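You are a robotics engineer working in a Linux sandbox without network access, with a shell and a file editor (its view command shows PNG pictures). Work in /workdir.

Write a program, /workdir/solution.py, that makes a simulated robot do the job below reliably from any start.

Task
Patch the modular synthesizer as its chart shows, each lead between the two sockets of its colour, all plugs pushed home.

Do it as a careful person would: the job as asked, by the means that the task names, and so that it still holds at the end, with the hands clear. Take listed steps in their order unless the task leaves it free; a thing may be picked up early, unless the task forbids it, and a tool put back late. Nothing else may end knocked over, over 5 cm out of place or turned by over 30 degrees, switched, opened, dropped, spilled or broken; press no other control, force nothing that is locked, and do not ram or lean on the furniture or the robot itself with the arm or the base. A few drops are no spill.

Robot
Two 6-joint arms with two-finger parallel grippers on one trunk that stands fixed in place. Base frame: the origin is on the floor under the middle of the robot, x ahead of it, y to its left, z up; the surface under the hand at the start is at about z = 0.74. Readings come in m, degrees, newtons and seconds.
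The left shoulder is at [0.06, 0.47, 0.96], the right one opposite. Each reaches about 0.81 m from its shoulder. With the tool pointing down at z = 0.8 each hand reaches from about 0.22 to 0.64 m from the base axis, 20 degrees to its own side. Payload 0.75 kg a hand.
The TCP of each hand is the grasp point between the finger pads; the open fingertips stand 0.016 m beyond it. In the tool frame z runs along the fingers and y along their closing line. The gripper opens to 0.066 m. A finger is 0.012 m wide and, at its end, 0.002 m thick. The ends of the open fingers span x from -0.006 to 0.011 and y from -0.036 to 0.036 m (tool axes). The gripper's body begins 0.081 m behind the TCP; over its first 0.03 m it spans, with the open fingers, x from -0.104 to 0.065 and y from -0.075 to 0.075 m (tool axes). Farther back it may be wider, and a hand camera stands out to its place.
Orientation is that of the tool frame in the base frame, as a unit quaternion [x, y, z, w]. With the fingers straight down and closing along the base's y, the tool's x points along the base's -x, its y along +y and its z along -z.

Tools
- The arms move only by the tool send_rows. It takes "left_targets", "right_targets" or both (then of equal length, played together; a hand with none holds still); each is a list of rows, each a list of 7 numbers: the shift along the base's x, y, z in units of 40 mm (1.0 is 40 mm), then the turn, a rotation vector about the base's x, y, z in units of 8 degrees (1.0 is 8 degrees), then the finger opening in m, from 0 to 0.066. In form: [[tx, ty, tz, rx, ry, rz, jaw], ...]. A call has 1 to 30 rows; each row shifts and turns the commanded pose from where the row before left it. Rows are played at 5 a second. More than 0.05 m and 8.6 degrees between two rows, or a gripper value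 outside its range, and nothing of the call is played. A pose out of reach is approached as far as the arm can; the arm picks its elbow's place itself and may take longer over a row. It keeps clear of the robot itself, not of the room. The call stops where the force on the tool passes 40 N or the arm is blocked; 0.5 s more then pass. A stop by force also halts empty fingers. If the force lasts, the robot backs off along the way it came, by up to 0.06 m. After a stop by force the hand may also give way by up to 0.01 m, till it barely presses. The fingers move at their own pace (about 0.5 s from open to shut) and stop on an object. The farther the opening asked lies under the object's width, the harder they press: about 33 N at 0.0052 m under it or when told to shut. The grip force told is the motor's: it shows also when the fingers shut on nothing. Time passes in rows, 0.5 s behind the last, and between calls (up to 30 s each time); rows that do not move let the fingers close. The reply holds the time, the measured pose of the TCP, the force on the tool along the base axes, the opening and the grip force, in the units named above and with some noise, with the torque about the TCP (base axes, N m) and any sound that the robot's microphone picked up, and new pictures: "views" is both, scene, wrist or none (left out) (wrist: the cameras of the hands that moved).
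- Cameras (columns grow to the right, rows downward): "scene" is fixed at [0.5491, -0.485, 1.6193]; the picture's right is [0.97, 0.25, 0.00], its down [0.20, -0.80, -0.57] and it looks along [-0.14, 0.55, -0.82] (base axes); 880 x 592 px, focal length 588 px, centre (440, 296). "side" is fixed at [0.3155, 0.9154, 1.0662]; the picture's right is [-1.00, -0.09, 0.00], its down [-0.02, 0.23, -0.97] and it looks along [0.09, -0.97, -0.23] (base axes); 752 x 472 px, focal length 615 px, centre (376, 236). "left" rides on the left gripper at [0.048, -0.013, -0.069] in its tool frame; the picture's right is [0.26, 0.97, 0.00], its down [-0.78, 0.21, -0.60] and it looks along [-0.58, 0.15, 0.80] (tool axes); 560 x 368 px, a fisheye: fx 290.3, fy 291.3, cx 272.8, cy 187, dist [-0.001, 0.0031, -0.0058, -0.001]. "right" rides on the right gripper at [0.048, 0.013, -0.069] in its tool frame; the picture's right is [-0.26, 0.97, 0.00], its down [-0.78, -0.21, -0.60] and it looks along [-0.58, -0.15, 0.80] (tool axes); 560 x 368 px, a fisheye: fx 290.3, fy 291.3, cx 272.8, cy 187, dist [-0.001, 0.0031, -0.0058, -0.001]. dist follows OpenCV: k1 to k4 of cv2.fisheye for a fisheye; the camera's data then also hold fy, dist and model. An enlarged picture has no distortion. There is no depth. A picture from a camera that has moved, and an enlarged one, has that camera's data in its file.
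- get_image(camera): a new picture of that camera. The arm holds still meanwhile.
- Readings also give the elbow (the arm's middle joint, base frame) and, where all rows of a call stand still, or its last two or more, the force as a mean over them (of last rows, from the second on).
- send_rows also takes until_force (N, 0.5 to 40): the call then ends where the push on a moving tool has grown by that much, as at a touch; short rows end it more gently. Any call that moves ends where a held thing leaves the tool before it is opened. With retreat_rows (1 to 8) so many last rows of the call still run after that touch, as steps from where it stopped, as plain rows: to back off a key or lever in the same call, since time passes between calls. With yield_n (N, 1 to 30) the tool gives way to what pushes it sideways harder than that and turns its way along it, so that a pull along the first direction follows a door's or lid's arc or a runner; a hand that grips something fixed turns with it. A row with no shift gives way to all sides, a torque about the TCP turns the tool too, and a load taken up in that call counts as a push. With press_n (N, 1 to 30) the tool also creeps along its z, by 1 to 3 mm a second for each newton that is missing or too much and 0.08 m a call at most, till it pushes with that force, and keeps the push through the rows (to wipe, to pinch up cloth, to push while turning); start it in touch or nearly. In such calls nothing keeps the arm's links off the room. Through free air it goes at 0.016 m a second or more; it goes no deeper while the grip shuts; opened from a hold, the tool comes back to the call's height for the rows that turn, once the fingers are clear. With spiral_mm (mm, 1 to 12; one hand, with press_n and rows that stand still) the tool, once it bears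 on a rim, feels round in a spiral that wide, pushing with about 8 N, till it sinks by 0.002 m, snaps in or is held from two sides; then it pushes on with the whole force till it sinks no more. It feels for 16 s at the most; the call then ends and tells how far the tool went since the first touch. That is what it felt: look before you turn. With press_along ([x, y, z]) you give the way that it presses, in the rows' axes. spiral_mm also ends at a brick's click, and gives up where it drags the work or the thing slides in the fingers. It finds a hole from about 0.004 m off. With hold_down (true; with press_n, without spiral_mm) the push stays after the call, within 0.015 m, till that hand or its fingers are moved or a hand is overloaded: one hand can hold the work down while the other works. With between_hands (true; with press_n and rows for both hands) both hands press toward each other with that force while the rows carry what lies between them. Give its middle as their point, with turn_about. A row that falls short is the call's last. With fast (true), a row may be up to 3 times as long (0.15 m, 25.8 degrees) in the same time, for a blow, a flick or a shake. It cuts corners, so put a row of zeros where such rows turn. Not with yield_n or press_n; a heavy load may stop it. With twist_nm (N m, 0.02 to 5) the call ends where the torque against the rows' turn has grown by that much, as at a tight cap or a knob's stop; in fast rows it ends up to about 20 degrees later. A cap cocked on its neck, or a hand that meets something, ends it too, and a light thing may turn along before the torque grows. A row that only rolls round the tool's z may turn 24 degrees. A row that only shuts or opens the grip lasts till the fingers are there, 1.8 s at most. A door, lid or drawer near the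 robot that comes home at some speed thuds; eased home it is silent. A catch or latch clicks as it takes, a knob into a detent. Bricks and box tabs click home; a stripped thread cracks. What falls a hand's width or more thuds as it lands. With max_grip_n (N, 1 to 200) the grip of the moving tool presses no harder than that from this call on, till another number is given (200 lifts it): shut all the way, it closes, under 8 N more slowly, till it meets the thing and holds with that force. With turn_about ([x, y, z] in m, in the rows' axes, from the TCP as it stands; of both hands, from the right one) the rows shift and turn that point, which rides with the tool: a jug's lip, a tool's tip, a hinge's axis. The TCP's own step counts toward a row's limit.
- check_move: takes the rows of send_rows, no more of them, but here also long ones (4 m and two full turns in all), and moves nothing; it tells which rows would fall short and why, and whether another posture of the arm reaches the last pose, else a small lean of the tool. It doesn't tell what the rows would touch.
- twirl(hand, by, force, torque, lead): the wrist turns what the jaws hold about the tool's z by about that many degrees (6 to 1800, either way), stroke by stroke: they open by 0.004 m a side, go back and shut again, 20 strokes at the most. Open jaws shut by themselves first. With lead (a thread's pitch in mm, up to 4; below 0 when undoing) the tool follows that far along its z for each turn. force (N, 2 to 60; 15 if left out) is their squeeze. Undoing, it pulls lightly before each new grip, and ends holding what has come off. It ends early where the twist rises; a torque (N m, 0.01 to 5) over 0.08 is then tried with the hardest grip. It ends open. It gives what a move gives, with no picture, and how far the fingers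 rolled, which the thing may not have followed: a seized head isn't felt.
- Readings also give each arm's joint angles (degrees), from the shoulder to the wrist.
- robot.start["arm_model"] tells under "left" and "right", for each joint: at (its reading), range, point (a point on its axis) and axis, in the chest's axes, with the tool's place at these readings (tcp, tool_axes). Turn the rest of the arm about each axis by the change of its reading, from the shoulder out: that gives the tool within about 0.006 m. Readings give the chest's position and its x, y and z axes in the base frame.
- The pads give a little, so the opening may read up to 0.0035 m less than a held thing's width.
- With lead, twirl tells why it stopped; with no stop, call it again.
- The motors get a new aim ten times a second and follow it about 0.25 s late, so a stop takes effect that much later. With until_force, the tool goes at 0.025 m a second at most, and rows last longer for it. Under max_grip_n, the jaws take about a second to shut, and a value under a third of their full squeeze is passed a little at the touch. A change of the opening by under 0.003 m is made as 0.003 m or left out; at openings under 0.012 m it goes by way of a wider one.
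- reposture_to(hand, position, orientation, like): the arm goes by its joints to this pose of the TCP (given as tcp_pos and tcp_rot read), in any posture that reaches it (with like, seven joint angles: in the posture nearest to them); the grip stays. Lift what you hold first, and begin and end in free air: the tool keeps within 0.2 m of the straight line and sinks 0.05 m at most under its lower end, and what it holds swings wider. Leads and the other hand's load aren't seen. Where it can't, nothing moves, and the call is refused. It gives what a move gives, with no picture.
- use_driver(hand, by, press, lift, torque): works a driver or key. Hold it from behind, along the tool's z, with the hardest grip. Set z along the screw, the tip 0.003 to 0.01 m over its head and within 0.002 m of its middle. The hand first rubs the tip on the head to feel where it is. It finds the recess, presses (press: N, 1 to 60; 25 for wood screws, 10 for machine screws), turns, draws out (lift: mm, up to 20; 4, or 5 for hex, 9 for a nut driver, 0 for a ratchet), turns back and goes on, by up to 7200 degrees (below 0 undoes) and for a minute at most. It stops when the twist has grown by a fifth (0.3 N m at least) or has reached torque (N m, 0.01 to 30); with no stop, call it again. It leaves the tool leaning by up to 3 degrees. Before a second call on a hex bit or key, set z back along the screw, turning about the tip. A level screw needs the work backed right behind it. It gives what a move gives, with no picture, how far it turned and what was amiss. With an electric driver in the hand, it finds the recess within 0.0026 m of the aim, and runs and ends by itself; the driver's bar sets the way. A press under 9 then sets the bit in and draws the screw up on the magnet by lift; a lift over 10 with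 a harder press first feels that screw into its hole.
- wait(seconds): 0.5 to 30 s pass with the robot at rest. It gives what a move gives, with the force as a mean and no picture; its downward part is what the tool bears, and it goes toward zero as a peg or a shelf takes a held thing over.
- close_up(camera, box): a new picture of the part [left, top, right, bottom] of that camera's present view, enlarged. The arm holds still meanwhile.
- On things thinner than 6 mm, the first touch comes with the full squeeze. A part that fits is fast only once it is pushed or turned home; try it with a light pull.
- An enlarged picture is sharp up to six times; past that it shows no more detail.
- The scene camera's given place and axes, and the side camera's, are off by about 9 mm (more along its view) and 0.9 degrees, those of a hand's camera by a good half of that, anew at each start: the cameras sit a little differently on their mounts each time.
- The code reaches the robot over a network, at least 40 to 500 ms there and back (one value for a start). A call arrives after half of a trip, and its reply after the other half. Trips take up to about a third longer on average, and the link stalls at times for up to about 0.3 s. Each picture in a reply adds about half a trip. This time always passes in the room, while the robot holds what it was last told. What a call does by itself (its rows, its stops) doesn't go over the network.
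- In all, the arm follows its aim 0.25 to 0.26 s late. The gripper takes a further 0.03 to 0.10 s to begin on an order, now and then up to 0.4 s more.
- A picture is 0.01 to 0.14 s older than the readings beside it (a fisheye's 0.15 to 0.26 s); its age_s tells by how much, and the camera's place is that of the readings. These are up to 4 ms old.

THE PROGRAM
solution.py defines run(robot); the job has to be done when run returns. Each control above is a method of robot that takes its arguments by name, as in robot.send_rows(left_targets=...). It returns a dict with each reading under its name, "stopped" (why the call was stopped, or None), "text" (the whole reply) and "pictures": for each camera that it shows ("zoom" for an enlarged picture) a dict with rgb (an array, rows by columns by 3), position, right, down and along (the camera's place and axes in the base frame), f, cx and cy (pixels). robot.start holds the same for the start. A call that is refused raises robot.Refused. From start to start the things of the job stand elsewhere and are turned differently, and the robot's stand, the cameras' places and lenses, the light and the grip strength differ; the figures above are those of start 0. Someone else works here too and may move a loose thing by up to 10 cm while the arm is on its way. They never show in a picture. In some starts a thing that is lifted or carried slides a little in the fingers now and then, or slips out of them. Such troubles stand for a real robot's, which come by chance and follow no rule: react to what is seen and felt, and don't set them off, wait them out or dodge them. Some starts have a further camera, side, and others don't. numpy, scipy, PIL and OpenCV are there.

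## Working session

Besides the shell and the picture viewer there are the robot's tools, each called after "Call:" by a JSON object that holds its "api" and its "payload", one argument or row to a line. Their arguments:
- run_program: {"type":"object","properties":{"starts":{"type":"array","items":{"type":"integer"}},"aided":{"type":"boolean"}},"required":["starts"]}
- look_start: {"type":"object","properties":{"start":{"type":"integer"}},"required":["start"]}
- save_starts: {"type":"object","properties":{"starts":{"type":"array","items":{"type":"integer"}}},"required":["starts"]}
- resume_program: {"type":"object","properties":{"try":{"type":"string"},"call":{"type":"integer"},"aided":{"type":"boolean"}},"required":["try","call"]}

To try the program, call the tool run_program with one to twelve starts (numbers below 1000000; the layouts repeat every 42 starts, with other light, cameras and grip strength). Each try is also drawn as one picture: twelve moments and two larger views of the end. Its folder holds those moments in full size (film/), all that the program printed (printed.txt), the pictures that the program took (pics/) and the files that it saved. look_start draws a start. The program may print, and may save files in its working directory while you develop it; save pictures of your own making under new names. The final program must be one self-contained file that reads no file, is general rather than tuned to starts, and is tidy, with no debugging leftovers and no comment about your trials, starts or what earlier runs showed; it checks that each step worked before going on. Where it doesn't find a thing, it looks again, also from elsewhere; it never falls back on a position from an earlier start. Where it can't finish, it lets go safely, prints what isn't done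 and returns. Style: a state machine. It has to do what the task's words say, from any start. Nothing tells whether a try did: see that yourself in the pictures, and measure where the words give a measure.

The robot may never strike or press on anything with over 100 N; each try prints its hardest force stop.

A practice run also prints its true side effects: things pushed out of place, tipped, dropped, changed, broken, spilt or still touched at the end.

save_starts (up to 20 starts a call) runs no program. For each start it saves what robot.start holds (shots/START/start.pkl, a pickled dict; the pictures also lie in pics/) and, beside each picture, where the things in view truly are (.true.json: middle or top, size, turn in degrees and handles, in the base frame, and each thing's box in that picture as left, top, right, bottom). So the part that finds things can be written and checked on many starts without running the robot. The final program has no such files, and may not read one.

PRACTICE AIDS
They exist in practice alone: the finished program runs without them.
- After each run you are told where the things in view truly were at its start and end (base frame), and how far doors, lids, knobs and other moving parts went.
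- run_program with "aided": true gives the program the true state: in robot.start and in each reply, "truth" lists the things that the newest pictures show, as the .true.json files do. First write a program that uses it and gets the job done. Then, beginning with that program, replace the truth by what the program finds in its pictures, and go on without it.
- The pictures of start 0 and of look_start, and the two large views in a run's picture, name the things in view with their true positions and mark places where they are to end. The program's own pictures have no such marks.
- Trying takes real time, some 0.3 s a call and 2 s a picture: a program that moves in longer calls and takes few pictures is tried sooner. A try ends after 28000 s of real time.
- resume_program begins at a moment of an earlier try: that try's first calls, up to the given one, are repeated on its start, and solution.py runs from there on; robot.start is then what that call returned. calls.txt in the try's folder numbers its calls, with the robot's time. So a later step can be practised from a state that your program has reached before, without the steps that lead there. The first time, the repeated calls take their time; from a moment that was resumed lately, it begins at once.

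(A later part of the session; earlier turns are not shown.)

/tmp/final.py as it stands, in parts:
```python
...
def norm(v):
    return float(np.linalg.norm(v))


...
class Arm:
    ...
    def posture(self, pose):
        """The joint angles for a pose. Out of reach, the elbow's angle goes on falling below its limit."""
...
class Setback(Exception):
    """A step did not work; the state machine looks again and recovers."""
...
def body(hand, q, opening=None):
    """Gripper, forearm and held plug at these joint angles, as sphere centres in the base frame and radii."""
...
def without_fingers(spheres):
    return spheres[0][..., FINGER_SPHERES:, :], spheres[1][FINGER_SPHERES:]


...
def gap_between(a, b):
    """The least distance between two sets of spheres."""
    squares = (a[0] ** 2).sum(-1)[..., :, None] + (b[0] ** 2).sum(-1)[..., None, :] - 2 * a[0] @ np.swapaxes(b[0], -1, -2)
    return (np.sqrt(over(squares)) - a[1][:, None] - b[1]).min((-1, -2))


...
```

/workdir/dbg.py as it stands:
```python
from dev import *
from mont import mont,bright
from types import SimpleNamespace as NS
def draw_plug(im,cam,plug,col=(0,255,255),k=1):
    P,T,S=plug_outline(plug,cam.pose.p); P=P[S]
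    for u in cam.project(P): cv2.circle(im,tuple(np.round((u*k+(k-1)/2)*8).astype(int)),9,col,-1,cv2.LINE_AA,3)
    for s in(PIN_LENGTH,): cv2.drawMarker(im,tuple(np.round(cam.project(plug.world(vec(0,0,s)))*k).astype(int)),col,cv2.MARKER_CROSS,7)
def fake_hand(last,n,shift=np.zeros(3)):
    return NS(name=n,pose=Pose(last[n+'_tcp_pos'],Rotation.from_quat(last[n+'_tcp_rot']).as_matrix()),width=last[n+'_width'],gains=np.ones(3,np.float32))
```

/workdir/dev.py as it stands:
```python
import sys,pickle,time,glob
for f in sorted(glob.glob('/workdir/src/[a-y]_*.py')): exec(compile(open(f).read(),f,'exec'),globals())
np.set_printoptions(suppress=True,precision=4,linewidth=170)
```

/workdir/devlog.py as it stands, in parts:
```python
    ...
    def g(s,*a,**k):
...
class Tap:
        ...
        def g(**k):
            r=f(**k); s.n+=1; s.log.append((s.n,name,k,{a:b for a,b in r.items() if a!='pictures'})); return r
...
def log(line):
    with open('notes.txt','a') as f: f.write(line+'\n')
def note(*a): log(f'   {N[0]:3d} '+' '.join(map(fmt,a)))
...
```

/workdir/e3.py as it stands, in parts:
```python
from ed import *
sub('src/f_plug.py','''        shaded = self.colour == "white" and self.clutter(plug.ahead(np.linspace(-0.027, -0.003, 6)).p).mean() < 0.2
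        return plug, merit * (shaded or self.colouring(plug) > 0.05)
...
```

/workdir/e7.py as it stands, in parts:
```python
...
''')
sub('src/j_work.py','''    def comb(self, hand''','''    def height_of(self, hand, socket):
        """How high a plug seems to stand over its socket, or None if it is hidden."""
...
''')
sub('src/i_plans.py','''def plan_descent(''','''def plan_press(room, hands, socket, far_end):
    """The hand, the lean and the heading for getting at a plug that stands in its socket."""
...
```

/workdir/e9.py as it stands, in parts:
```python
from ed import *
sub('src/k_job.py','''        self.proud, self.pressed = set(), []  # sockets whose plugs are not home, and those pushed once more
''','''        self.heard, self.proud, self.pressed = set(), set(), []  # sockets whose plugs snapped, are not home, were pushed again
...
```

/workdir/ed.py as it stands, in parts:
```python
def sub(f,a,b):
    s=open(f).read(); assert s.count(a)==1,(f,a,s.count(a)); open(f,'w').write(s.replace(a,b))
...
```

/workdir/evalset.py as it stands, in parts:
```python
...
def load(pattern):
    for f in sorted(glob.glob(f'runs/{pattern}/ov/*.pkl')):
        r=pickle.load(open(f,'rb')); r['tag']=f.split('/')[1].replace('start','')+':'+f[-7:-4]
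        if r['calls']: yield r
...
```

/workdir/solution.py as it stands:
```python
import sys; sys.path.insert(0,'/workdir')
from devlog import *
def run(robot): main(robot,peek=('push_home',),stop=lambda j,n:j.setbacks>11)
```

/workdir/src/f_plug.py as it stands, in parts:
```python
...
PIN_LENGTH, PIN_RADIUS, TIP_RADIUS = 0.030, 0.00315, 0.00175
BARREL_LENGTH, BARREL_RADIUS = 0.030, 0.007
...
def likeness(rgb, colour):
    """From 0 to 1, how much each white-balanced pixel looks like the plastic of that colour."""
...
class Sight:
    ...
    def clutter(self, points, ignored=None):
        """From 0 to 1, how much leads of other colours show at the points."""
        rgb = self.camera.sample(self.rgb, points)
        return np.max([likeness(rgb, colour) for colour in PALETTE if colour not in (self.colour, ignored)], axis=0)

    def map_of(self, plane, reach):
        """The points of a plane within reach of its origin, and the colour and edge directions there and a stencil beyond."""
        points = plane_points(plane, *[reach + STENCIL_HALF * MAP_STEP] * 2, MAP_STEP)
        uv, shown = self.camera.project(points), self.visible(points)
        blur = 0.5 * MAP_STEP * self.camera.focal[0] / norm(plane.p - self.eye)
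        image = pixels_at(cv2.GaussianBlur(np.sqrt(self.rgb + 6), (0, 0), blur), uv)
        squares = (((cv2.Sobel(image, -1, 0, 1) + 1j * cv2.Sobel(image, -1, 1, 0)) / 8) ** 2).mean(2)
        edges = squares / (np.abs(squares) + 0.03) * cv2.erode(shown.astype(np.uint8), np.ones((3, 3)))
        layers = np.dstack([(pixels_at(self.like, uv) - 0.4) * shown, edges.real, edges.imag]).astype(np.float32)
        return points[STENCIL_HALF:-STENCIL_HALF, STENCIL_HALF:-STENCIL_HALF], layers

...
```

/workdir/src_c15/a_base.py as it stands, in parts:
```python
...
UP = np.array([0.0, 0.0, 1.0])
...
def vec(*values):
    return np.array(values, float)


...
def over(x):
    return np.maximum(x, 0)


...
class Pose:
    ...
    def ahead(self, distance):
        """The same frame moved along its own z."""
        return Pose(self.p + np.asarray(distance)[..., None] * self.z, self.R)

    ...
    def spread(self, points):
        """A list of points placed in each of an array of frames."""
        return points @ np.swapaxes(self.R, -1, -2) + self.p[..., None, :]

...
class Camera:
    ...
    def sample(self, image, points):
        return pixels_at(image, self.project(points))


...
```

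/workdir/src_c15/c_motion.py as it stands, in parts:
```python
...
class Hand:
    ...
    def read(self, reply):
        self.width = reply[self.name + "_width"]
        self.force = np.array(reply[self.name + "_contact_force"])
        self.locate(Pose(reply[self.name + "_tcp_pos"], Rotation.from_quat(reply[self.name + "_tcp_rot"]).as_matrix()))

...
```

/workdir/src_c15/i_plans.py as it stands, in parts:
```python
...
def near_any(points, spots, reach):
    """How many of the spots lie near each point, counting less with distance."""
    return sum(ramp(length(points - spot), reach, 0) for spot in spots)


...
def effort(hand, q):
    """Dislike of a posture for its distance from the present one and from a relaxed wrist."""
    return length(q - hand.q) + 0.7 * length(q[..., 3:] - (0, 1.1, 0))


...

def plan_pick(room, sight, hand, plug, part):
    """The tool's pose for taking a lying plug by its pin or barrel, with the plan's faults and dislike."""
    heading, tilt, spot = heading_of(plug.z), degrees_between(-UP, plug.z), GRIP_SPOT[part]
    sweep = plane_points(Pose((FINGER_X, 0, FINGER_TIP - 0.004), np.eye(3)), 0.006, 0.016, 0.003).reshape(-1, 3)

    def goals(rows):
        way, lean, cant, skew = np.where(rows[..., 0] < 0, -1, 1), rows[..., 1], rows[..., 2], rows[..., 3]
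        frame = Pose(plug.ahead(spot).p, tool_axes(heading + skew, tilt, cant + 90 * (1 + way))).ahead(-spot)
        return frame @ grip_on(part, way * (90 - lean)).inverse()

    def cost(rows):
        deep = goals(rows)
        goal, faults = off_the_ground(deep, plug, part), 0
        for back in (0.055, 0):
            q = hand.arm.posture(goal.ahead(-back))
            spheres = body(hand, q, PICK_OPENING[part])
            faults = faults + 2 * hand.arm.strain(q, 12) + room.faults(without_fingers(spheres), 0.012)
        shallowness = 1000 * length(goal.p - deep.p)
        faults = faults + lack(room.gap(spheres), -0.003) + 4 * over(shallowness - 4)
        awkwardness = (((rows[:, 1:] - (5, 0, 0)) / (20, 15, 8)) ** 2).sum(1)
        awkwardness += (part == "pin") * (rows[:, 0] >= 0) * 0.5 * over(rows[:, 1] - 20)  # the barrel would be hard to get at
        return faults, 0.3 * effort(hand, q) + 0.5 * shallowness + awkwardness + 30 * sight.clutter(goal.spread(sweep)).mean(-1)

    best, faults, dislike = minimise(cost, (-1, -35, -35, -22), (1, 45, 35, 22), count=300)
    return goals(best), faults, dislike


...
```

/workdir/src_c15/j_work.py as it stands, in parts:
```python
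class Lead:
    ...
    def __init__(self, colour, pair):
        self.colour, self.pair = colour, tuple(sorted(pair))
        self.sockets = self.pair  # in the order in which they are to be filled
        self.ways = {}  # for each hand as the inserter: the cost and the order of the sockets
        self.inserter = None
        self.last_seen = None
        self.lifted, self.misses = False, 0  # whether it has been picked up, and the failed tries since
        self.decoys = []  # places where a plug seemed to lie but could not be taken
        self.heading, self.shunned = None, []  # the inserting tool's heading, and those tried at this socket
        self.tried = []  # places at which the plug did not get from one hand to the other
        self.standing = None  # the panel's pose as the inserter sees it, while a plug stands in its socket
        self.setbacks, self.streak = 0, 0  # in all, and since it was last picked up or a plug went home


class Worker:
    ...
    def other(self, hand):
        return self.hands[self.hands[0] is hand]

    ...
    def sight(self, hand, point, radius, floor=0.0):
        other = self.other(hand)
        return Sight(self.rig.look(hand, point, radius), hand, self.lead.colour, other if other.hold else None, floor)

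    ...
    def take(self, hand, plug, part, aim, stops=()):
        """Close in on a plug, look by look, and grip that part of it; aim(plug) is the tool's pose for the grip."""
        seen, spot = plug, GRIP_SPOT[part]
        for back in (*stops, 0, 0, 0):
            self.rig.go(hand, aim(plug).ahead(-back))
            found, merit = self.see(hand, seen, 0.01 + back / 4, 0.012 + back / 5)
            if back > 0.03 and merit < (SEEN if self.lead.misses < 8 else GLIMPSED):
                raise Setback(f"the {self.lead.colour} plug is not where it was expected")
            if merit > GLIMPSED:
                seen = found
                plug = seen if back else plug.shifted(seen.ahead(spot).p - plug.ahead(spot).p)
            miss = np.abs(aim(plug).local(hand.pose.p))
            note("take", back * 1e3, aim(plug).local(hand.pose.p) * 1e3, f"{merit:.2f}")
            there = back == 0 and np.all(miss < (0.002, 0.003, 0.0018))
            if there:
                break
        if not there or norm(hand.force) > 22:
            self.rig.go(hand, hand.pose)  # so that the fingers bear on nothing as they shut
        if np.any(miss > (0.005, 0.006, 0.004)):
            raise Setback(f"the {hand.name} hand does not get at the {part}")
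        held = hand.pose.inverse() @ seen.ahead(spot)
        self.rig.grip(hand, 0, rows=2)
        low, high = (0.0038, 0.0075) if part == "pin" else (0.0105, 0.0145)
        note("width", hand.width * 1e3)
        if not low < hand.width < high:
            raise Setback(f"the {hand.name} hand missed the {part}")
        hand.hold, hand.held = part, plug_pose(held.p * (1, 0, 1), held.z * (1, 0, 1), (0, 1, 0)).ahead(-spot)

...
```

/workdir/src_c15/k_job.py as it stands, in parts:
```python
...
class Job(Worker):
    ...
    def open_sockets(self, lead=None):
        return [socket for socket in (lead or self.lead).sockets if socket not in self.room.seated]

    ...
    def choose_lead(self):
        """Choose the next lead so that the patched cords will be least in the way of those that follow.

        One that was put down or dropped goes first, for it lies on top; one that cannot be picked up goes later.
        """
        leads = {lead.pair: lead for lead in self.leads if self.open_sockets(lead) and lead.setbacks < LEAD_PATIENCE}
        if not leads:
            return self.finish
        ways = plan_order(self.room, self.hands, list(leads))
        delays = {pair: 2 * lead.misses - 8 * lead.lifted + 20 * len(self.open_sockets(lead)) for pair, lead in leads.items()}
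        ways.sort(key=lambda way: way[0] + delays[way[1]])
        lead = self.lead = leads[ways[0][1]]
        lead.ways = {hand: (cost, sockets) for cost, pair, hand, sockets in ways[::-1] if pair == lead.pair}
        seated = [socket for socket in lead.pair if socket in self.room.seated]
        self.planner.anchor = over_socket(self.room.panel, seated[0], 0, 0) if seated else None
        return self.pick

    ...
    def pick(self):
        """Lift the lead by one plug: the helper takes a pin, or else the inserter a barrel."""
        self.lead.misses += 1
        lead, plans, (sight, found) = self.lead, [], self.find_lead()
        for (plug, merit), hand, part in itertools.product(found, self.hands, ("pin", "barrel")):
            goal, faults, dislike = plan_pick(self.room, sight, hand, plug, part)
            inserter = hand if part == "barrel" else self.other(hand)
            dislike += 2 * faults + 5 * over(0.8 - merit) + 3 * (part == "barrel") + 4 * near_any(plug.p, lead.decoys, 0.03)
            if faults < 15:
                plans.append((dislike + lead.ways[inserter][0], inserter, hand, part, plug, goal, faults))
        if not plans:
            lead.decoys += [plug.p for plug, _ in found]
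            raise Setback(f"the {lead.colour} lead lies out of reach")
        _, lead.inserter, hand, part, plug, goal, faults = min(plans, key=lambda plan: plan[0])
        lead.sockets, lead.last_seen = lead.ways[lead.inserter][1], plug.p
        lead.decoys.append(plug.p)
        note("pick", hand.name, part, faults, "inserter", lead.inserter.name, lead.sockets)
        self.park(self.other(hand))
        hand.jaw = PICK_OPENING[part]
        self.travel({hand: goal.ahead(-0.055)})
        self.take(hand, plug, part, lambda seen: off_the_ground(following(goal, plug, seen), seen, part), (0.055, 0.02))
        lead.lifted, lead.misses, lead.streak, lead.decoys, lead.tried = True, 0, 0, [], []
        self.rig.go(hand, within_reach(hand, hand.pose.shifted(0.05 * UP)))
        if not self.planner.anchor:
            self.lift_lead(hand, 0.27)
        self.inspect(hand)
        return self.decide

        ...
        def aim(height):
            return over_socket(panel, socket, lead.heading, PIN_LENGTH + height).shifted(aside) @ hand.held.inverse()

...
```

```bash
cd /workdir && cat > t91.py <<'EOF'
import pickle,sys,glob
from devlog import *
class Refused(Exception): pass
out=[]
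for d in sorted(glob.glob('runs/044*')+glob.glob('runs/046*')):
    try: L=open(d+'/notes.txt').read().splitlines(); log=pickle.load(open(d+'/log.pkl','rb'))
    except Exception as e: print(d,e); continue
    st=[(int(l.split()[0]),l.split()[1]) for l in L if l[0].isdigit()]
    for (a,name),(b,_) in zip(st,st[1:]):
        if name not in('hand_over','hand_back','catch'): continue
        j=pickle.load(open(f'{d}/cp/{a}.pkl','rb'))[0]; g=[]
        for n,nm,k,r in log:
            if a<n<=b and nm=='send_rows':
                for h in j.hands: h.read(r)
                A,B=j.hands
                g.append((gap_between(without_fingers(body(A,A.q)),without_fingers(body(B,B.q)))*1e3,n,max(norm(A.force),norm(B.force)),r['stopped']))
        if g: out.append((min(g,key=lambda e:e[0]),d[5:],a,name))
out.sort(key=lambda e:e[0][0]); print(len(out))
for e in out[:25]: print('%.0f'%e[0][0],e[0][1],'%.0f N'%e[0][2],e[0][3],*e[1:])
print(np.quantile([e[0][0] for e in out],[.05,.1,.25,.5]))
EOF
python3 t91.py; cat src/c_motion.py
```

```text
412
-3 339 23 N None 046_start111 330 hand_over
18 354 4 N None 046_start111 345 hand_over
20 573 11 N None 044_start70 566 hand_over
21 686 4 N None 046_start106 671 hand_over
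21 220 14 N None 044_start65 210 hand_over
21 715 9 N None 044_start68 705 hand_over
22 697 4 N None 044_start71 688 hand_over
22 61 7 N None 046_start88 54 hand_back
22 241 11 N None 044_start70 231 hand_over
23 413 11 N None 044_start67 402 hand_over
23 825 7 N None 046_start94 815 hand_over
23 214 11 N None 046_start91 207 hand_over
23 300 8 N None 046_start89 290 hand_back
24 768 10 N None 046_start96 758 hand_over
24 671 11 N None 046_start111 659 hand_over
24 343 11 N None 046_start96 334 hand_over
24 211 16 N None 044_start68 204 hand_over
24 467 9 N None 046_start111 458 hand_over
25 220 14 N None 044_start64 210 hand_over
25 556 7 N None 046_start89 549 hand_over
25 482 13 N None 044_start86 473 hand_over
26 598 9 N None 046_start93 591 hand_over
26 605 6 N None 046_start95 595 hand_over
26 244 24 N None 044_start85 237 hand_over
26 427 14 N None 046_start88 420 hand_over
[25.3837 30.2651 46.032  84.3763]
OPEN = 0.066


class Setback(Exception):
    """A step did not work; the state machine looks again and recovers."""


class Blocked(Setback):
    """Something has held a moving hand back."""


class Hand:
    """One arm with its readings, the slack in its joints and the plug that it holds."""

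    DEAD_BAND = np.radians([0.17, 0.76, 0.42, 0.18, 0.2, 0.2])
    BREAKAWAY = np.radians([0.09, 0.13, 0.14, 0.22, 0.25, 0.25])
    STIFFNESS = vec(65, 255, 385, 80, 130, 35)

    def __init__(self, start, name):
        self.name, self.arm = name, Arm(start, name)
        self.offsets, self.slack, self.lens_shift = np.zeros(6), np.zeros(6), np.zeros(3)
        self.gains = np.ones(3, np.float32)
        self.jaw = OPEN
        self.hold, self.held = None, None
        self.read(start)
        self.fisheye = Camera(start["pictures"][name])
        self.mount = self.pose.inverse() @ self.fisheye.pose

    def read(self, reply):
        self.width = reply[self.name + "_width"]
        self.force = np.array(reply[self.name + "_contact_force"])
        self.locate(Pose(reply[self.name + "_tcp_pos"], Rotation.from_quat(reply[self.name + "_tcp_rot"]).as_matrix()))

    def locate(self, told):
        """Take the tool's pose as the motors tell it, and correct it by the joints' offsets."""
        self.q = self.arm.posture(told) + self.offsets
        self.pose = self.arm.forward(self.q)

    @property
    def eye(self):
        return self.pose @ self.mount.shifted(self.lens_shift)

    @property
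    def plug(self):
        return self.pose @ self.held

    def rows(self, path):
        """Rows that lead along the joint path; they cross each joint's dead band where it reverses."""
        slacks, slack = [self.slack], np.zeros(6)
        for change in np.diff([self.q, *path], axis=0):
            slack = np.clip(slack + change / self.BREAKAWAY, -1, 1)
            slacks.append(slack)
        return self.steps(np.array([self.q, *path]) + np.array(slacks) * self.DEAD_BAND), slack

    def steps(self, aims):
        """Rows that take the motors' aim from each of these postures to the next."""
        poses = self.arm.forward(aims - self.offsets)
        turns = rotvec_of(poses.R[1:] @ np.swapaxes(poses.R[:-1], 1, 2))
        return np.c_[np.diff(poses.p, axis=0) / 0.04, np.degrees(turns) / 8, np.full(len(turns), self.jaw)]

    def still(self, count):
        return [[0] * 6 + [self.jaw]] * count

    def note_slack(self, before, goal, slack):
        """Work out where in its dead band each joint has come to rest."""
        moved = self.q - before
        left_over = slack + (goal - self.q) / self.DEAD_BAND
        if np.abs(moved).max() > math.radians(8):
            self.slack = slack
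        else:
            trust = np.where(np.abs(moved) > self.BREAKAWAY, 0.55, 0.2)
            self.slack = left_over + trust * (np.clip(moved / self.BREAKAWAY, -1, 1) - left_over)


def eased(count):
    """Parts of a way for so many rows, with a gentle start and end."""
    t = np.arange(1, count + 1) / count
    return t if count < 4 else t - 0.8 * np.sin(math.tau * t) / math.tau


def straight(hand, goals):
    """The joint route on which the tool goes straight to each of the goals in turn."""
    poses = [hand.pose]
    for goal in goals:
        distance, angle = poses[-1].gap(goal)
        poses += [poses[-1].toward(goal, part) for part in np.linspace(0, 1, 2 + int(max(distance / 0.015, angle / 4)))[1:]]
    route = np.array([hand.arm.posture(pose) for pose in poses])
    strain = hand.arm.strain(route, margin=3)
    if strain.max() > strain[0] + 0.5 or np.abs(np.diff(route, axis=0)).max() > 0.8:
        raise Setback(f"the {hand.name} hand cannot reach its aim")
    return route


class Rig:
    """Both arms and their cameras."""

    def __init__(self, robot):
        self.robot = robot
        self.hands = [Hand(robot.start, name) for name in HANDS]
        self.scene = Camera(robot.start["pictures"]["scene"])
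        self.snapped, self.popped = False, False  # whether a plug was heard to snap home, or to come out

    def listen(self, reply):
        self.snapped |= "snap" in str(reply.get("heard"))
        self.popped |= "pop" in str(reply.get("heard"))

    def take(self, reply):
        """Take in the readings of a reply."""
        self.listen(reply)
        for hand in self.hands:
            hand.read(reply)
        for hand in self.hands:
            if hand.hold and hand.width < 0.0025:
                hand.hold = None
                raise Setback(f"the plug slipped out of the {hand.name} hand")
        if "pop" in str(reply.get("heard")):
            raise Blocked("a plug has been pulled out")

    def send(self, rows):
        """Play rows for one or both hands."""
        reply = self.robot.send_rows(**{hand.name + "_targets": targets for hand, targets in rows.items()})
        if reply["stopped"]:
            for hand in rows:
                hand.slack = np.zeros(6)
        self.take(reply)
        if reply["stopped"]:
            raise Blocked(reply["stopped"].split(" (the readings")[0])

    def wait(self, seconds):
        self.take(self.robot.wait(seconds=seconds))

    def play(self, paths):
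        """Go along joint paths of equal length, and let the arms come to rest."""
        plans = {hand: (hand.q, *hand.rows(path)) for hand, path in paths.items()}
        longest = np.max([np.maximum(length(rows[:, :3]) / 1.24, length(rows[:, 3:6]) / 1.07)
                          for _, rows, _ in plans.values()], axis=0)
        pieces = np.ceil(longest + 1e-9).astype(int)
        targets = {}
        for hand, (_, rows, _) in plans.items():
            rows[:, :6] /= pieces[:, None]
            targets[hand] = np.repeat(rows, pieces, axis=0).tolist() + hand.still(2)
        for first in range(0, pieces.sum() + 2, 30):
            self.send({hand: rows[first:first + 30] for hand, rows in targets.items()})
        for hand, (before, _, slack) in plans.items():
            hand.note_slack(before, paths[hand][-1], slack)

    def follow(self, routes, speed=1.0):
        """Go along joint routes of equal length in step with each other, at an eased pace."""
        needs = []
        for hand, route in routes.items():
            poses = hand.arm.forward(route)
            gaps = np.array([poses[i].gap(poses[i + 1]) for i in range(len(route) - 1)]) / (0.024, 4.4)
            needs += [*gaps.T, np.degrees(np.abs(np.diff(route, axis=0)).max(1)) / 7]
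        marks = np.r_[0, np.cumsum(np.max(needs, axis=0) + 1e-6)] / speed
        legs = math.ceil(marks[-1] / 26)
        for leg in range(legs):
            parts = (leg + eased(math.ceil(marks[-1] / legs))) / legs
            self.play({hand: np.array([np.interp(parts * marks[-1], marks, joint) for joint in route.T]).T for hand, route in routes.items()})

    def go(self, hand, *goals, speed=1.0):
        """Move one tool straight to each pose in turn."""
        self.follow({hand: straight(hand, goals)}, speed)

    def grip(self, hand, opening, rows=1):
        hand.jaw = opening
        self.send({hand: hand.still(rows)})

    def push_down(self, hand, pose, force):
        """Push the held plug down from a pose, with a sway so that it does not jam.

        Each joint aims beyond the pose by what the force bends it.
        """
        torques = hand.arm.torques(hand.q, hand.plug.p, -force * UP)
        outward = (pose.p - hand.arm.shoulder) * (1, 1, 0)
        reach = 0.005 - 0.002 * ramp(norm(outward), 0.57, 0.63)  # a stretched arm is stiffer
        sway = reach * np.sin(np.linspace(0, math.tau, 13))[:, None] * unit(outward)
        aims = hand.arm.posture(pose.shifted(sway)) + torques / hand.STIFFNESS + 0.8 * np.clip(2 * torques, -1, 1) * hand.DEAD_BAND
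        onset = np.linspace(hand.q + hand.slack * hand.DEAD_BAND, aims[0], 3, endpoint=False)
        self.send({hand: hand.steps(np.vstack([onset, aims])).tolist() + hand.still(2)})
        hand.slack = (aims[-1] - hand.q) / hand.DEAD_BAND

    def overview(self, point, radius):
        """An enlarged picture from the scene camera of what lies within a radius of a point."""
        size = vec(*self.scene.rgb.shape[1::-1])
        middle, half = np.clip(self.scene.project(point), 0, size), self.scene.focal[0] * radius / norm(point - self.scene.pose.p)
        return self.close_up("scene", [*np.maximum(middle - half, 0), *np.minimum(middle + half, size)])

    def close_up(self, camera, box):
        reply = self.robot.close_up(camera=camera, box=[int(edge) for edge in box])
        self.listen(reply)
        return Camera(reply["pictures"]["zoom"])

    def picture(self, hand, box):
        """An enlarged picture of a part of the hand's view, with the camera at its corrected place."""
        camera = self.close_up(hand.name, box)
        hand.locate(camera.pose @ hand.mount.inverse())
        camera.pose = hand.eye
        return camera

    def look(self, hand, point, radius):
        """An enlarged picture of what lies within a radius of a point."""
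        hand.fisheye.pose = hand.eye
        height, width = hand.fisheye.rgb.shape[:2]
        half = np.clip(hand.fisheye.focal[0] * math.atan2(radius, norm(point - hand.eye.p)), 45, 200)
        u, v = np.clip(hand.fisheye.project(point), 10, (width - 10, height - 10))
        return self.picture(hand, [max(u - half, 0), max(v - half, 0), min(u + half, width), min(v + half, height)])
```

```bash
cd /workdir && cat fake.py; cat build.py
```

```text
"offline kinematic check of the planning over many layouts"
import dev,json,sys
from dbg import *
dev.DEV_CHART=[('purple',((2,0),(3,2))),('red',((0,0),(1,1))),('yellow',((0,1),(1,2))),('blue',((0,2),(2,2))),('white',((1,0),(3,1))),('orange',((2,1),(4,2))),('pink',((3,0),(4,1)))]
dev.JOB_PATIENCE=10
OUT=[]
def note(*a):
    if a[0] in('travel','pass','catch','let hang') and a[1]>2: OUT.append(f'{a[0]}:{a[1]:.0f}')
    if a[0]=='insert': OUT.append(f'{a[1][0]}{a[1][1]}@{a[4]:.0f}/{norm(a[7]):.0f}'+(f':{a[2]:.0f}' if a[2]>2 else ''))
    if a[0]=='pick': OUT.append(f'\n   {J.lead.colour} {a[1][0]}{a[2]}>{a[5][0]}'+(f':{a[3]:.0f}' if a[3]>2 else ''))
dev.note=note
class FRig(Rig):
    def play(s,paths):
        for h,p in paths.items():
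            st=h.arm.strain(np.array(p),2).max()
            if st>0: OUT.append(f'LIMIT{st:.0f}')
            h.q=p[-1]; h.pose=h.arm.forward(h.q); h.width=h.width if h.hold else h.jaw
    def wait(s,t): pass
    def grip(s,h,o,rows=1): h.jaw=o; h.width=o
    def push_down(s,h,pose,f):
        s.go(h,h.pose.shifted((PANEL_Z-h.plug.p[2])*UP)); s.snapped=True
class F(Job):
    def __init__(s,n,rng):
        st=pickle.load(open(f'shots/{n%30}/start.pkl','rb')); super().__init__(NS(start=st,Refused=KeyError)); s.rig.__class__=FRig; s.rng=rng
        s.room.panel=Pose((rng.uniform(.35,.51),rng.uniform(-.12,.04),PANEL_Z),rot_z(math.radians(rng.uniform(-9,9))))
        s.plugs={}
        for c,x,side in(('red',-.1,1),('blue',-.03,1),('purple',.05,1),('pink',.15,1),('yellow',-.1,-1),('white',.0,-1),('orange',.1,-1)):
            p=s.room.panel.world(vec(x+rng.uniform(-.04,.04),side*rng.uniform(.2,.28),0)); p[0]=np.clip(p[0],.24,.64); p[2]=.747; ax=compass(-90*side+rng.uniform(-35,35))
            s.plugs[c]=[(plug_pose(p+k*.02*np.cross(UP,ax),ax),.8) for k in(1,-1)]
    def step(s,state):
        try: return state()
        except Setback as e: OUT.append(f'!!{state.__name__}:{e}'); raise
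    def calibrate(s): 
        s.park(*s.hands); s.leads=[Lead(*e) for e in dev.DEV_CHART]
        s.room.chart=Pose(s.room.panel.world(vec(s.rng.uniform(.275,.35),s.rng.uniform(-.02,.14),0.02)),rot_z(s.rng.uniform(-.19,.19))@rot_y(-CHART_SLOPE)); s.surveyed=True; return s.choose_lead
    def find_lead(s):
        f=s.plugs[s.lead.colour]; place=f[0][0].p; hand=min(s.hands,key=lambda h:norm(place-h.arm.shoulder)); s.park(s.other(hand)); hand.jaw=OPEN
        s.travel({hand:plan_view(hand,place,0.28)}); return NS(clutter=lambda p:0*p[...,0]),f
    def jog(s,p,d,a): return plug_pose(p.p+s.rng.normal(size=3)*d,turn(s.rng.normal(size=3)*math.radians(a))@p.z)
    def see(s,hand,guess,reach,*a,**k): return (s.jog(guess,0.015,4) if reach>0.05 else s.jog(guess,0.0005,0.5)),1
    def see_held(s,hand,holder): return s.jog(holder.plug,0.005,2)
    def inspect(s,*a): pass
    def watch(s,hand,plug): return plug
    def take(s,hand,plug,part,*a,**k):
        g=s.rig.grip
        def grip(h,o,rows=1): h.jaw=0; h.width=0.0047 if part=='pin' else 0.0125
        s.rig.grip=grip
        try: super().take(hand,plug,part,*a,**k)
        finally: del s.rig.grip
        hand.held=swivelled(hand.held,s.rng.normal()*2)
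    def sight_socket(s,hand,panel,socket): return panel,hand.plug.ahead(PIN_LENGTH).p-panel.world(SOCKETS[socket]),2
    def cord_at_pin(s,h): return False
    def height_of(s,h,k): return 0.0
if __name__=='__main__':
    import io
    for n in range(int(sys.argv[1]),int(sys.argv[2])):
        t=time.time(); J=F(n,np.random.default_rng(n)); OUT.clear()
        with contextlib.redirect_stdout(io.StringIO()): J.run()
        txt=' '.join(OUT)
        if len(sys.argv)<4: txt=' '.join(l for l in txt.split('\n') if ':' in l or 'LIMIT' in l)
        print(n,np.round(J.room.panel.p[:2],2),len(J.room.seated),f'{time.time()-t:.0f}s',txt,flush=True)
"""Concatenate src/ into the final program: python3 build.py [out]"""
import glob,re,sys,ast
HEAD='''"""Patch the modular synthesizer as its chart shows.

The hands' cameras find the panel and read the chart. For each lead, one hand lifts it by the pin of a plug; the other
catches the hanging plug by its barrel, guides it into its socket by sight and pushes till it snaps home, then takes
the second plug from the first hand and does the same. The state machine is the class Job, at the end of the file.

Lengths are in metres, forces in newtons; angles are in degrees, but for joint angles and rotation vectors.
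"""
'''
TITLES={'b':'Kinematics','c':'Motion','e':'Fingers and edges in pictures','f':'Plugs in pictures','g_panel':'The panel in pictures',
        'g_sheet':'The chart in pictures','h':'Clearance and routes','i':'Plans','j':'Skills','k':'The state machine'}
parts=[]
for f in sorted(glob.glob('/workdir/src/[a-y]_*.py')):
    name=f.split('/')[-1][:-3]; s=open(f).read().strip('\n')
    s='\n'.join(l for l in s.split('\n') if not re.match(r'\s*note\(',l))
    t=TITLES.get(name) or TITLES.get(name[0])
    parts.append((f'# {"-"*4} {t} {"-"*(110-len(t))}\n\n' if t else '')+s)
s=HEAD+'\n\n\n'.join(parts)+'\n\n\ndef run(robot):\n    Job(robot).run()\n'
def sub(a,b):
    global s
    assert s.count(a)==1,(a,s.count(a)); s=s.replace(a,b)
sub('''    def step(self, state):
        return state()

''','')
sub('state = self.step(state)','state = state()')
sub('''    def run(self, state=None):
        state = state or self.calibrate
''','''    def run(self):
        state = self.calibrate
''')
ast.parse(s); assert 'note(' not in s.replace('note_slack(','')
open(sys.argv[1] if len(sys.argv)>1 else '/workdir/solution.py','w').write(s)
print(len(s.split('\n')),'lines, longest',max(map(len,s.split('\n'))))
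```

```bash
cd /workdir && cat > e10.py <<'EOF'
from ed import *
sub('src/j_work.py','''        self.decoys = []  # places where a plug seemed to lie but could not be taken
''','''        self.decoys = []  # places where a plug seemed to lie but could not be taken
        self.under = None  # another lead whose cord was seen to lie across this one's plugs
''')
sub('src/j_work.py','''        for back in (*stops, 0, 0, 0):
            self.rig.go(hand, aim(plug).ahead(-back))
''','''        other = without_fingers(body(self.other(hand), self.other(hand).q))
        for back in (*stops, 0, 0, 0):
            if gap_between(without_fingers(body(hand, hand.arm.posture(aim(plug)))), other) < 0.008:
                raise Setback("the hands would touch")
            self.rig.go(hand, aim(plug).ahead(-back))
''')
sub('src/f_plug.py','''    def map_of(self, plane, reach):
''','''    def crossed_by(self, plug, colour):
        """Whether a cord of that colour lies right across a plug; a white one cannot be told from a gleam."""
        lines = plug.ahead(np.arange(-0.06, 0.03, 0.001)).p + vec(-0.01, 0, 0.01)[:, None, None] * np.cross(UP, plug.z)
        rgb = self.camera.sample(self.rgb, lines)
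        return colour != "white" and over(likeness(rgb, colour) - likeness(rgb, self.colour)).sum(1).min() > 2.5

    def map_of(self, plane, reach):
''')
sub('src/i_plans.py','''def plan_pick(room, sight, hand, plug, part):
    """The tool's pose for taking a lying plug by its pin or barrel, with the plan's faults and dislike."""
''','''def plan_pick(room, sight, hand, plug, part, twins):
    """The tool's pose for taking a lying plug by its pin or barrel, clear of the lead's other plug, with faults and dislike."""
    beside = [point for twin in twins for point in twin.ahead(np.linspace(-BARREL_LENGTH, PIN_LENGTH, 7)).p]
''')
sub('src/i_plans.py','''        return faults, 0.3 * effort(hand, q) + 0.5 * shallowness + awkwardness + 30 * sight.clutter(goal.spread(sweep)).mean(-1)
''','''        clutter = sight.clutter(goal.spread(sweep)) + near_any(goal.spread(sweep), beside, 0.01)
        return faults, 0.3 * effort(hand, q) + 0.5 * shallowness + awkwardness + 30 * clutter.mean(-1)
''')
sub('src/k_job.py','''        One that was put down or dropped goes first, for it lies on top; one that cannot be picked up goes later.
''','''        One that was put down or dropped goes first, for it lies on top; one that lies under another or cannot be
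        picked up goes later.
''')
sub('src/k_job.py','''        delays = {pair: 2 * lead.misses - 8 * lead.lifted + 20 * len(self.open_sockets(lead)) for pair, lead in leads.items()}
''','''        delays = {pair: 2 * over(lead.misses - 2) - 8 * lead.lifted + 20 * len(self.open_sockets(lead))
                  + 30 * (lead.under in leads.values() and lead.under.misses < 6) for pair, lead in leads.items()}
''')
sub('src/k_job.py','''        for (plug, merit), hand, part in itertools.product(found, self.hands, ("pin", "barrel")):
            goal, faults, dislike = plan_pick(self.room, sight, hand, plug, part)
''','''        for upper, (plug, _) in itertools.product(self.leads, found):
            if not lead.under and len(self.open_sockets(upper)) == 2 and sight.crossed_by(plug, upper.colour):
                lead.under = upper
                note("under", upper.colour)
                return self.decide
        for (plug, merit), hand, part in itertools.product(found, self.hands, ("pin", "barrel")):
            goal, faults, dislike = plan_pick(self.room, sight, hand, plug, part, [twin for twin, _ in found if twin is not plug])
''')
sub('fake.py','return NS(clutter=lambda p:0*p[...,0]),f','return NS(clutter=lambda p:0*p[...,0],crossed_by=lambda *a:False),f')
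EOF
python3 e10.py && echo "Lead.under=None" >> devlog.py && (timeout 500 python3 fake.py 0 1 v > f0.txt & timeout 500 python3 fake.py 1 2 v > f1.txt; wait; cat f0.txt f1.txt); sed -n 1,178p src/a_base.py
```

```text
0 [ 0.45 -0.08] 14 116s 
   white rbarrel>r 10@48/0 31@41/0 
   purple lpin>r 20@120/24 32@53/0 
   pink lpin>r:8 30@94/12 pass:4 travel:11 41@44/0 
   orange rbarrel>r 42@25/0 21@-50/24 
   red lbarrel>l 00@-40/0 11@-35/12 
   yellow rpin>l 12@-53/0 01@-70/24 
   blue lbarrel>l 22@-11/12 02@-50/24
1 [0.43 0.03] 14 109s 
   white rpin>l 31@-53/0 10@-50/0 
   purple lpin>r 20@98/24 32@55/0 
   pink lpin>r 30@100/12 41@48/0 
   orange rpin>l 42@-5/0 21@-50/24 
   red lbarrel>l 00@-133/0 11@-33/12 
   yellow rpin>l 12@-23/0 01@-81/24 
   blue lbarrel>l 22@-6/12 02@-34/24
import contextlib
import functools
import itertools
import math

import cv2
import numpy as np
from scipy import ndimage
from scipy.optimize import least_squares
from scipy.spatial.transform import Rotation

HANDS = ("left", "right")
SIDE = {"left": 1, "right": -1}
OTHER = {"left": "right", "right": "left"}
UP = np.array([0.0, 0.0, 1.0])
CHANCE = np.random.default_rng(1)


def vec(*values):
    return np.array(values, float)


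def norm(v):
    return float(np.linalg.norm(v))


def length(v):
    return np.linalg.norm(v, axis=-1)


def over(x):
    return np.maximum(x, 0)


def ramp(x, low, high):
    return np.clip((x - low) / (high - low), 0, 1)


def unit(v):
    return v / np.maximum(np.linalg.norm(v, axis=-1, keepdims=True), 1e-12)


def turn(rotvec):
    return Rotation.from_rotvec(rotvec).as_matrix()


def rotvec_of(matrix):
    return Rotation.from_matrix(matrix).as_rotvec()


def rot_about(axis, angle):
    """Rotation matrices about one coordinate axis, for an angle or an array of angles."""
    i, j = (axis + 1) % 3, (axis + 2) % 3
    matrix = np.zeros(np.shape(angle) + (3, 3))
    matrix[..., axis, axis] = 1
    matrix[..., i, i] = matrix[..., j, j] = np.cos(angle)
    matrix[..., j, i] = np.sin(angle)
    matrix[..., i, j] = -matrix[..., j, i]
    return matrix


rot_x, rot_y, rot_z = (functools.partial(rot_about, axis) for axis in range(3))


def turn_onto(a, b):
    """The smallest rotation that takes direction a to direction b."""
    axis = np.cross(a, b)
    return turn(unit(axis) * math.atan2(norm(axis), a @ b))


def degrees_between(a, b):
    return math.degrees(math.atan2(norm(np.cross(a, b)), a @ b))


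def compass(heading):
    return vec(math.cos(math.radians(heading)), math.sin(math.radians(heading)), 0)


def heading_of(v):
    return math.degrees(math.atan2(v[1], v[0]))


def tool(heading, tilt=0.0):
    """Tool axes with the fingers tilted from straight down toward the heading, the camera behind."""
    return rot_z(np.radians(heading)) @ rot_y(math.pi - np.radians(tilt))


class Pose:
    """A rigid frame, or an array of them: origin p and axes R."""

    def __init__(self, p, R):
        self.p, self.R = np.array(p, float), np.array(R, float)

    def __matmul__(self, other):
        return Pose(self.p + (self.R @ other.p[..., None])[..., 0], self.R @ other.R)

    def __getitem__(self, index):
        return Pose(self.p[index], self.R[index])

    @property
    def z(self):
        return self.R[..., 2]

    def inverse(self):
        back = np.swapaxes(self.R, -1, -2)
        return Pose(-(back @ self.p[..., None])[..., 0], back)

    def ahead(self, distance):
        """The same frame moved along its own z."""
        return Pose(self.p + np.asarray(distance)[..., None] * self.z, self.R)

    def world(self, points):
        return np.asarray(points) @ self.R.T + self.p

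    def spread(self, points):
        """A list of points placed in each of an array of frames."""
        return points @ np.swapaxes(self.R, -1, -2) + self.p[..., None, :]

    def local(self, points):
        return (np.asarray(points) - self.p) @ self.R

    def shifted(self, by):
        return Pose(self.p + by, self.R)

    def toward(self, other, part):
        return Pose(self.p + part * (other.p - self.p), turn(part * rotvec_of(other.R @ self.R.T)) @ self.R)

    def gap(self, other):
        """Distance in m and angle in degrees to another pose."""
        return norm(other.p - self.p), math.degrees(norm(rotvec_of(other.R @ self.R.T)))


class Camera:
    """One picture with the geometry of the camera that took it."""

    def __init__(self, picture):
        u, _, vt = np.linalg.svd(np.array([picture["right"], picture["down"], picture["along"]], float).T)
        self.pose = Pose(picture["position"], u @ vt)
        self.focal = vec(picture["f"], picture.get("fy", picture["f"]))
        self.centre = vec(picture["cx"], picture["cy"])
        self.dist = picture["dist"] if picture.get("model") == "fisheye" else None
        self.rgb = np.ascontiguousarray(picture["rgb"])

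    def project(self, points):
        c = self.pose.local(points)
        if self.dist is None:
            scale = 1 / np.maximum(c[..., 2], 1e-4)
        else:
            radius = np.hypot(c[..., 0], c[..., 1]) + 1e-12
            angle = np.arctan2(radius, c[..., 2])
            scale = angle * np.polyval([*self.dist[::-1], 1], angle ** 2) / radius
        return c[..., :2] * scale[..., None] * self.focal + self.centre

    def rays(self, pixels):
        """View directions of the pixels of an undistorted picture."""
        xy = (np.asarray(pixels, float) - self.centre) / self.focal
        return unit(np.concatenate([xy, np.ones_like(xy[..., :1])], -1)) @ self.pose.R.T

    def sees(self, points, margin=2):
        uv = self.project(points)
        return np.all((uv > margin) & (uv < vec(*self.rgb.shape[1::-1]) - 1 - margin), -1)

    def sample(self, image, points):
        return pixels_at(image, self.project(points))


def pixels_at(image, uv):
    """Interpolated values of an image at any array of pixel positions, zero outside it."""
    flat = np.clip(uv.reshape(-1, 2), -9, 9999).astype(np.float32)
    padded = np.pad(flat, ((0, -len(flat) % 1024), (0, 0))).reshape(-1, 1024, 2)
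    values = cv2.remap(image, padded, None, cv2.INTER_LINEAR).reshape(-1, *image.shape[2:])
    return values[:len(flat)].reshape(*uv.shape[:-1], *image.shape[2:])


def plane_points(pose, half_x, half_y, step):
    xs = np.arange(-round(half_x / step), round(half_x / step) + 1) * step
    ys = np.arange(-round(half_y / step), round(half_y / step) + 1) * step
    return pose.p + xs[:, None, None] * pose.R[:, 0] + ys[None, :, None] * pose.R[:, 1]
```

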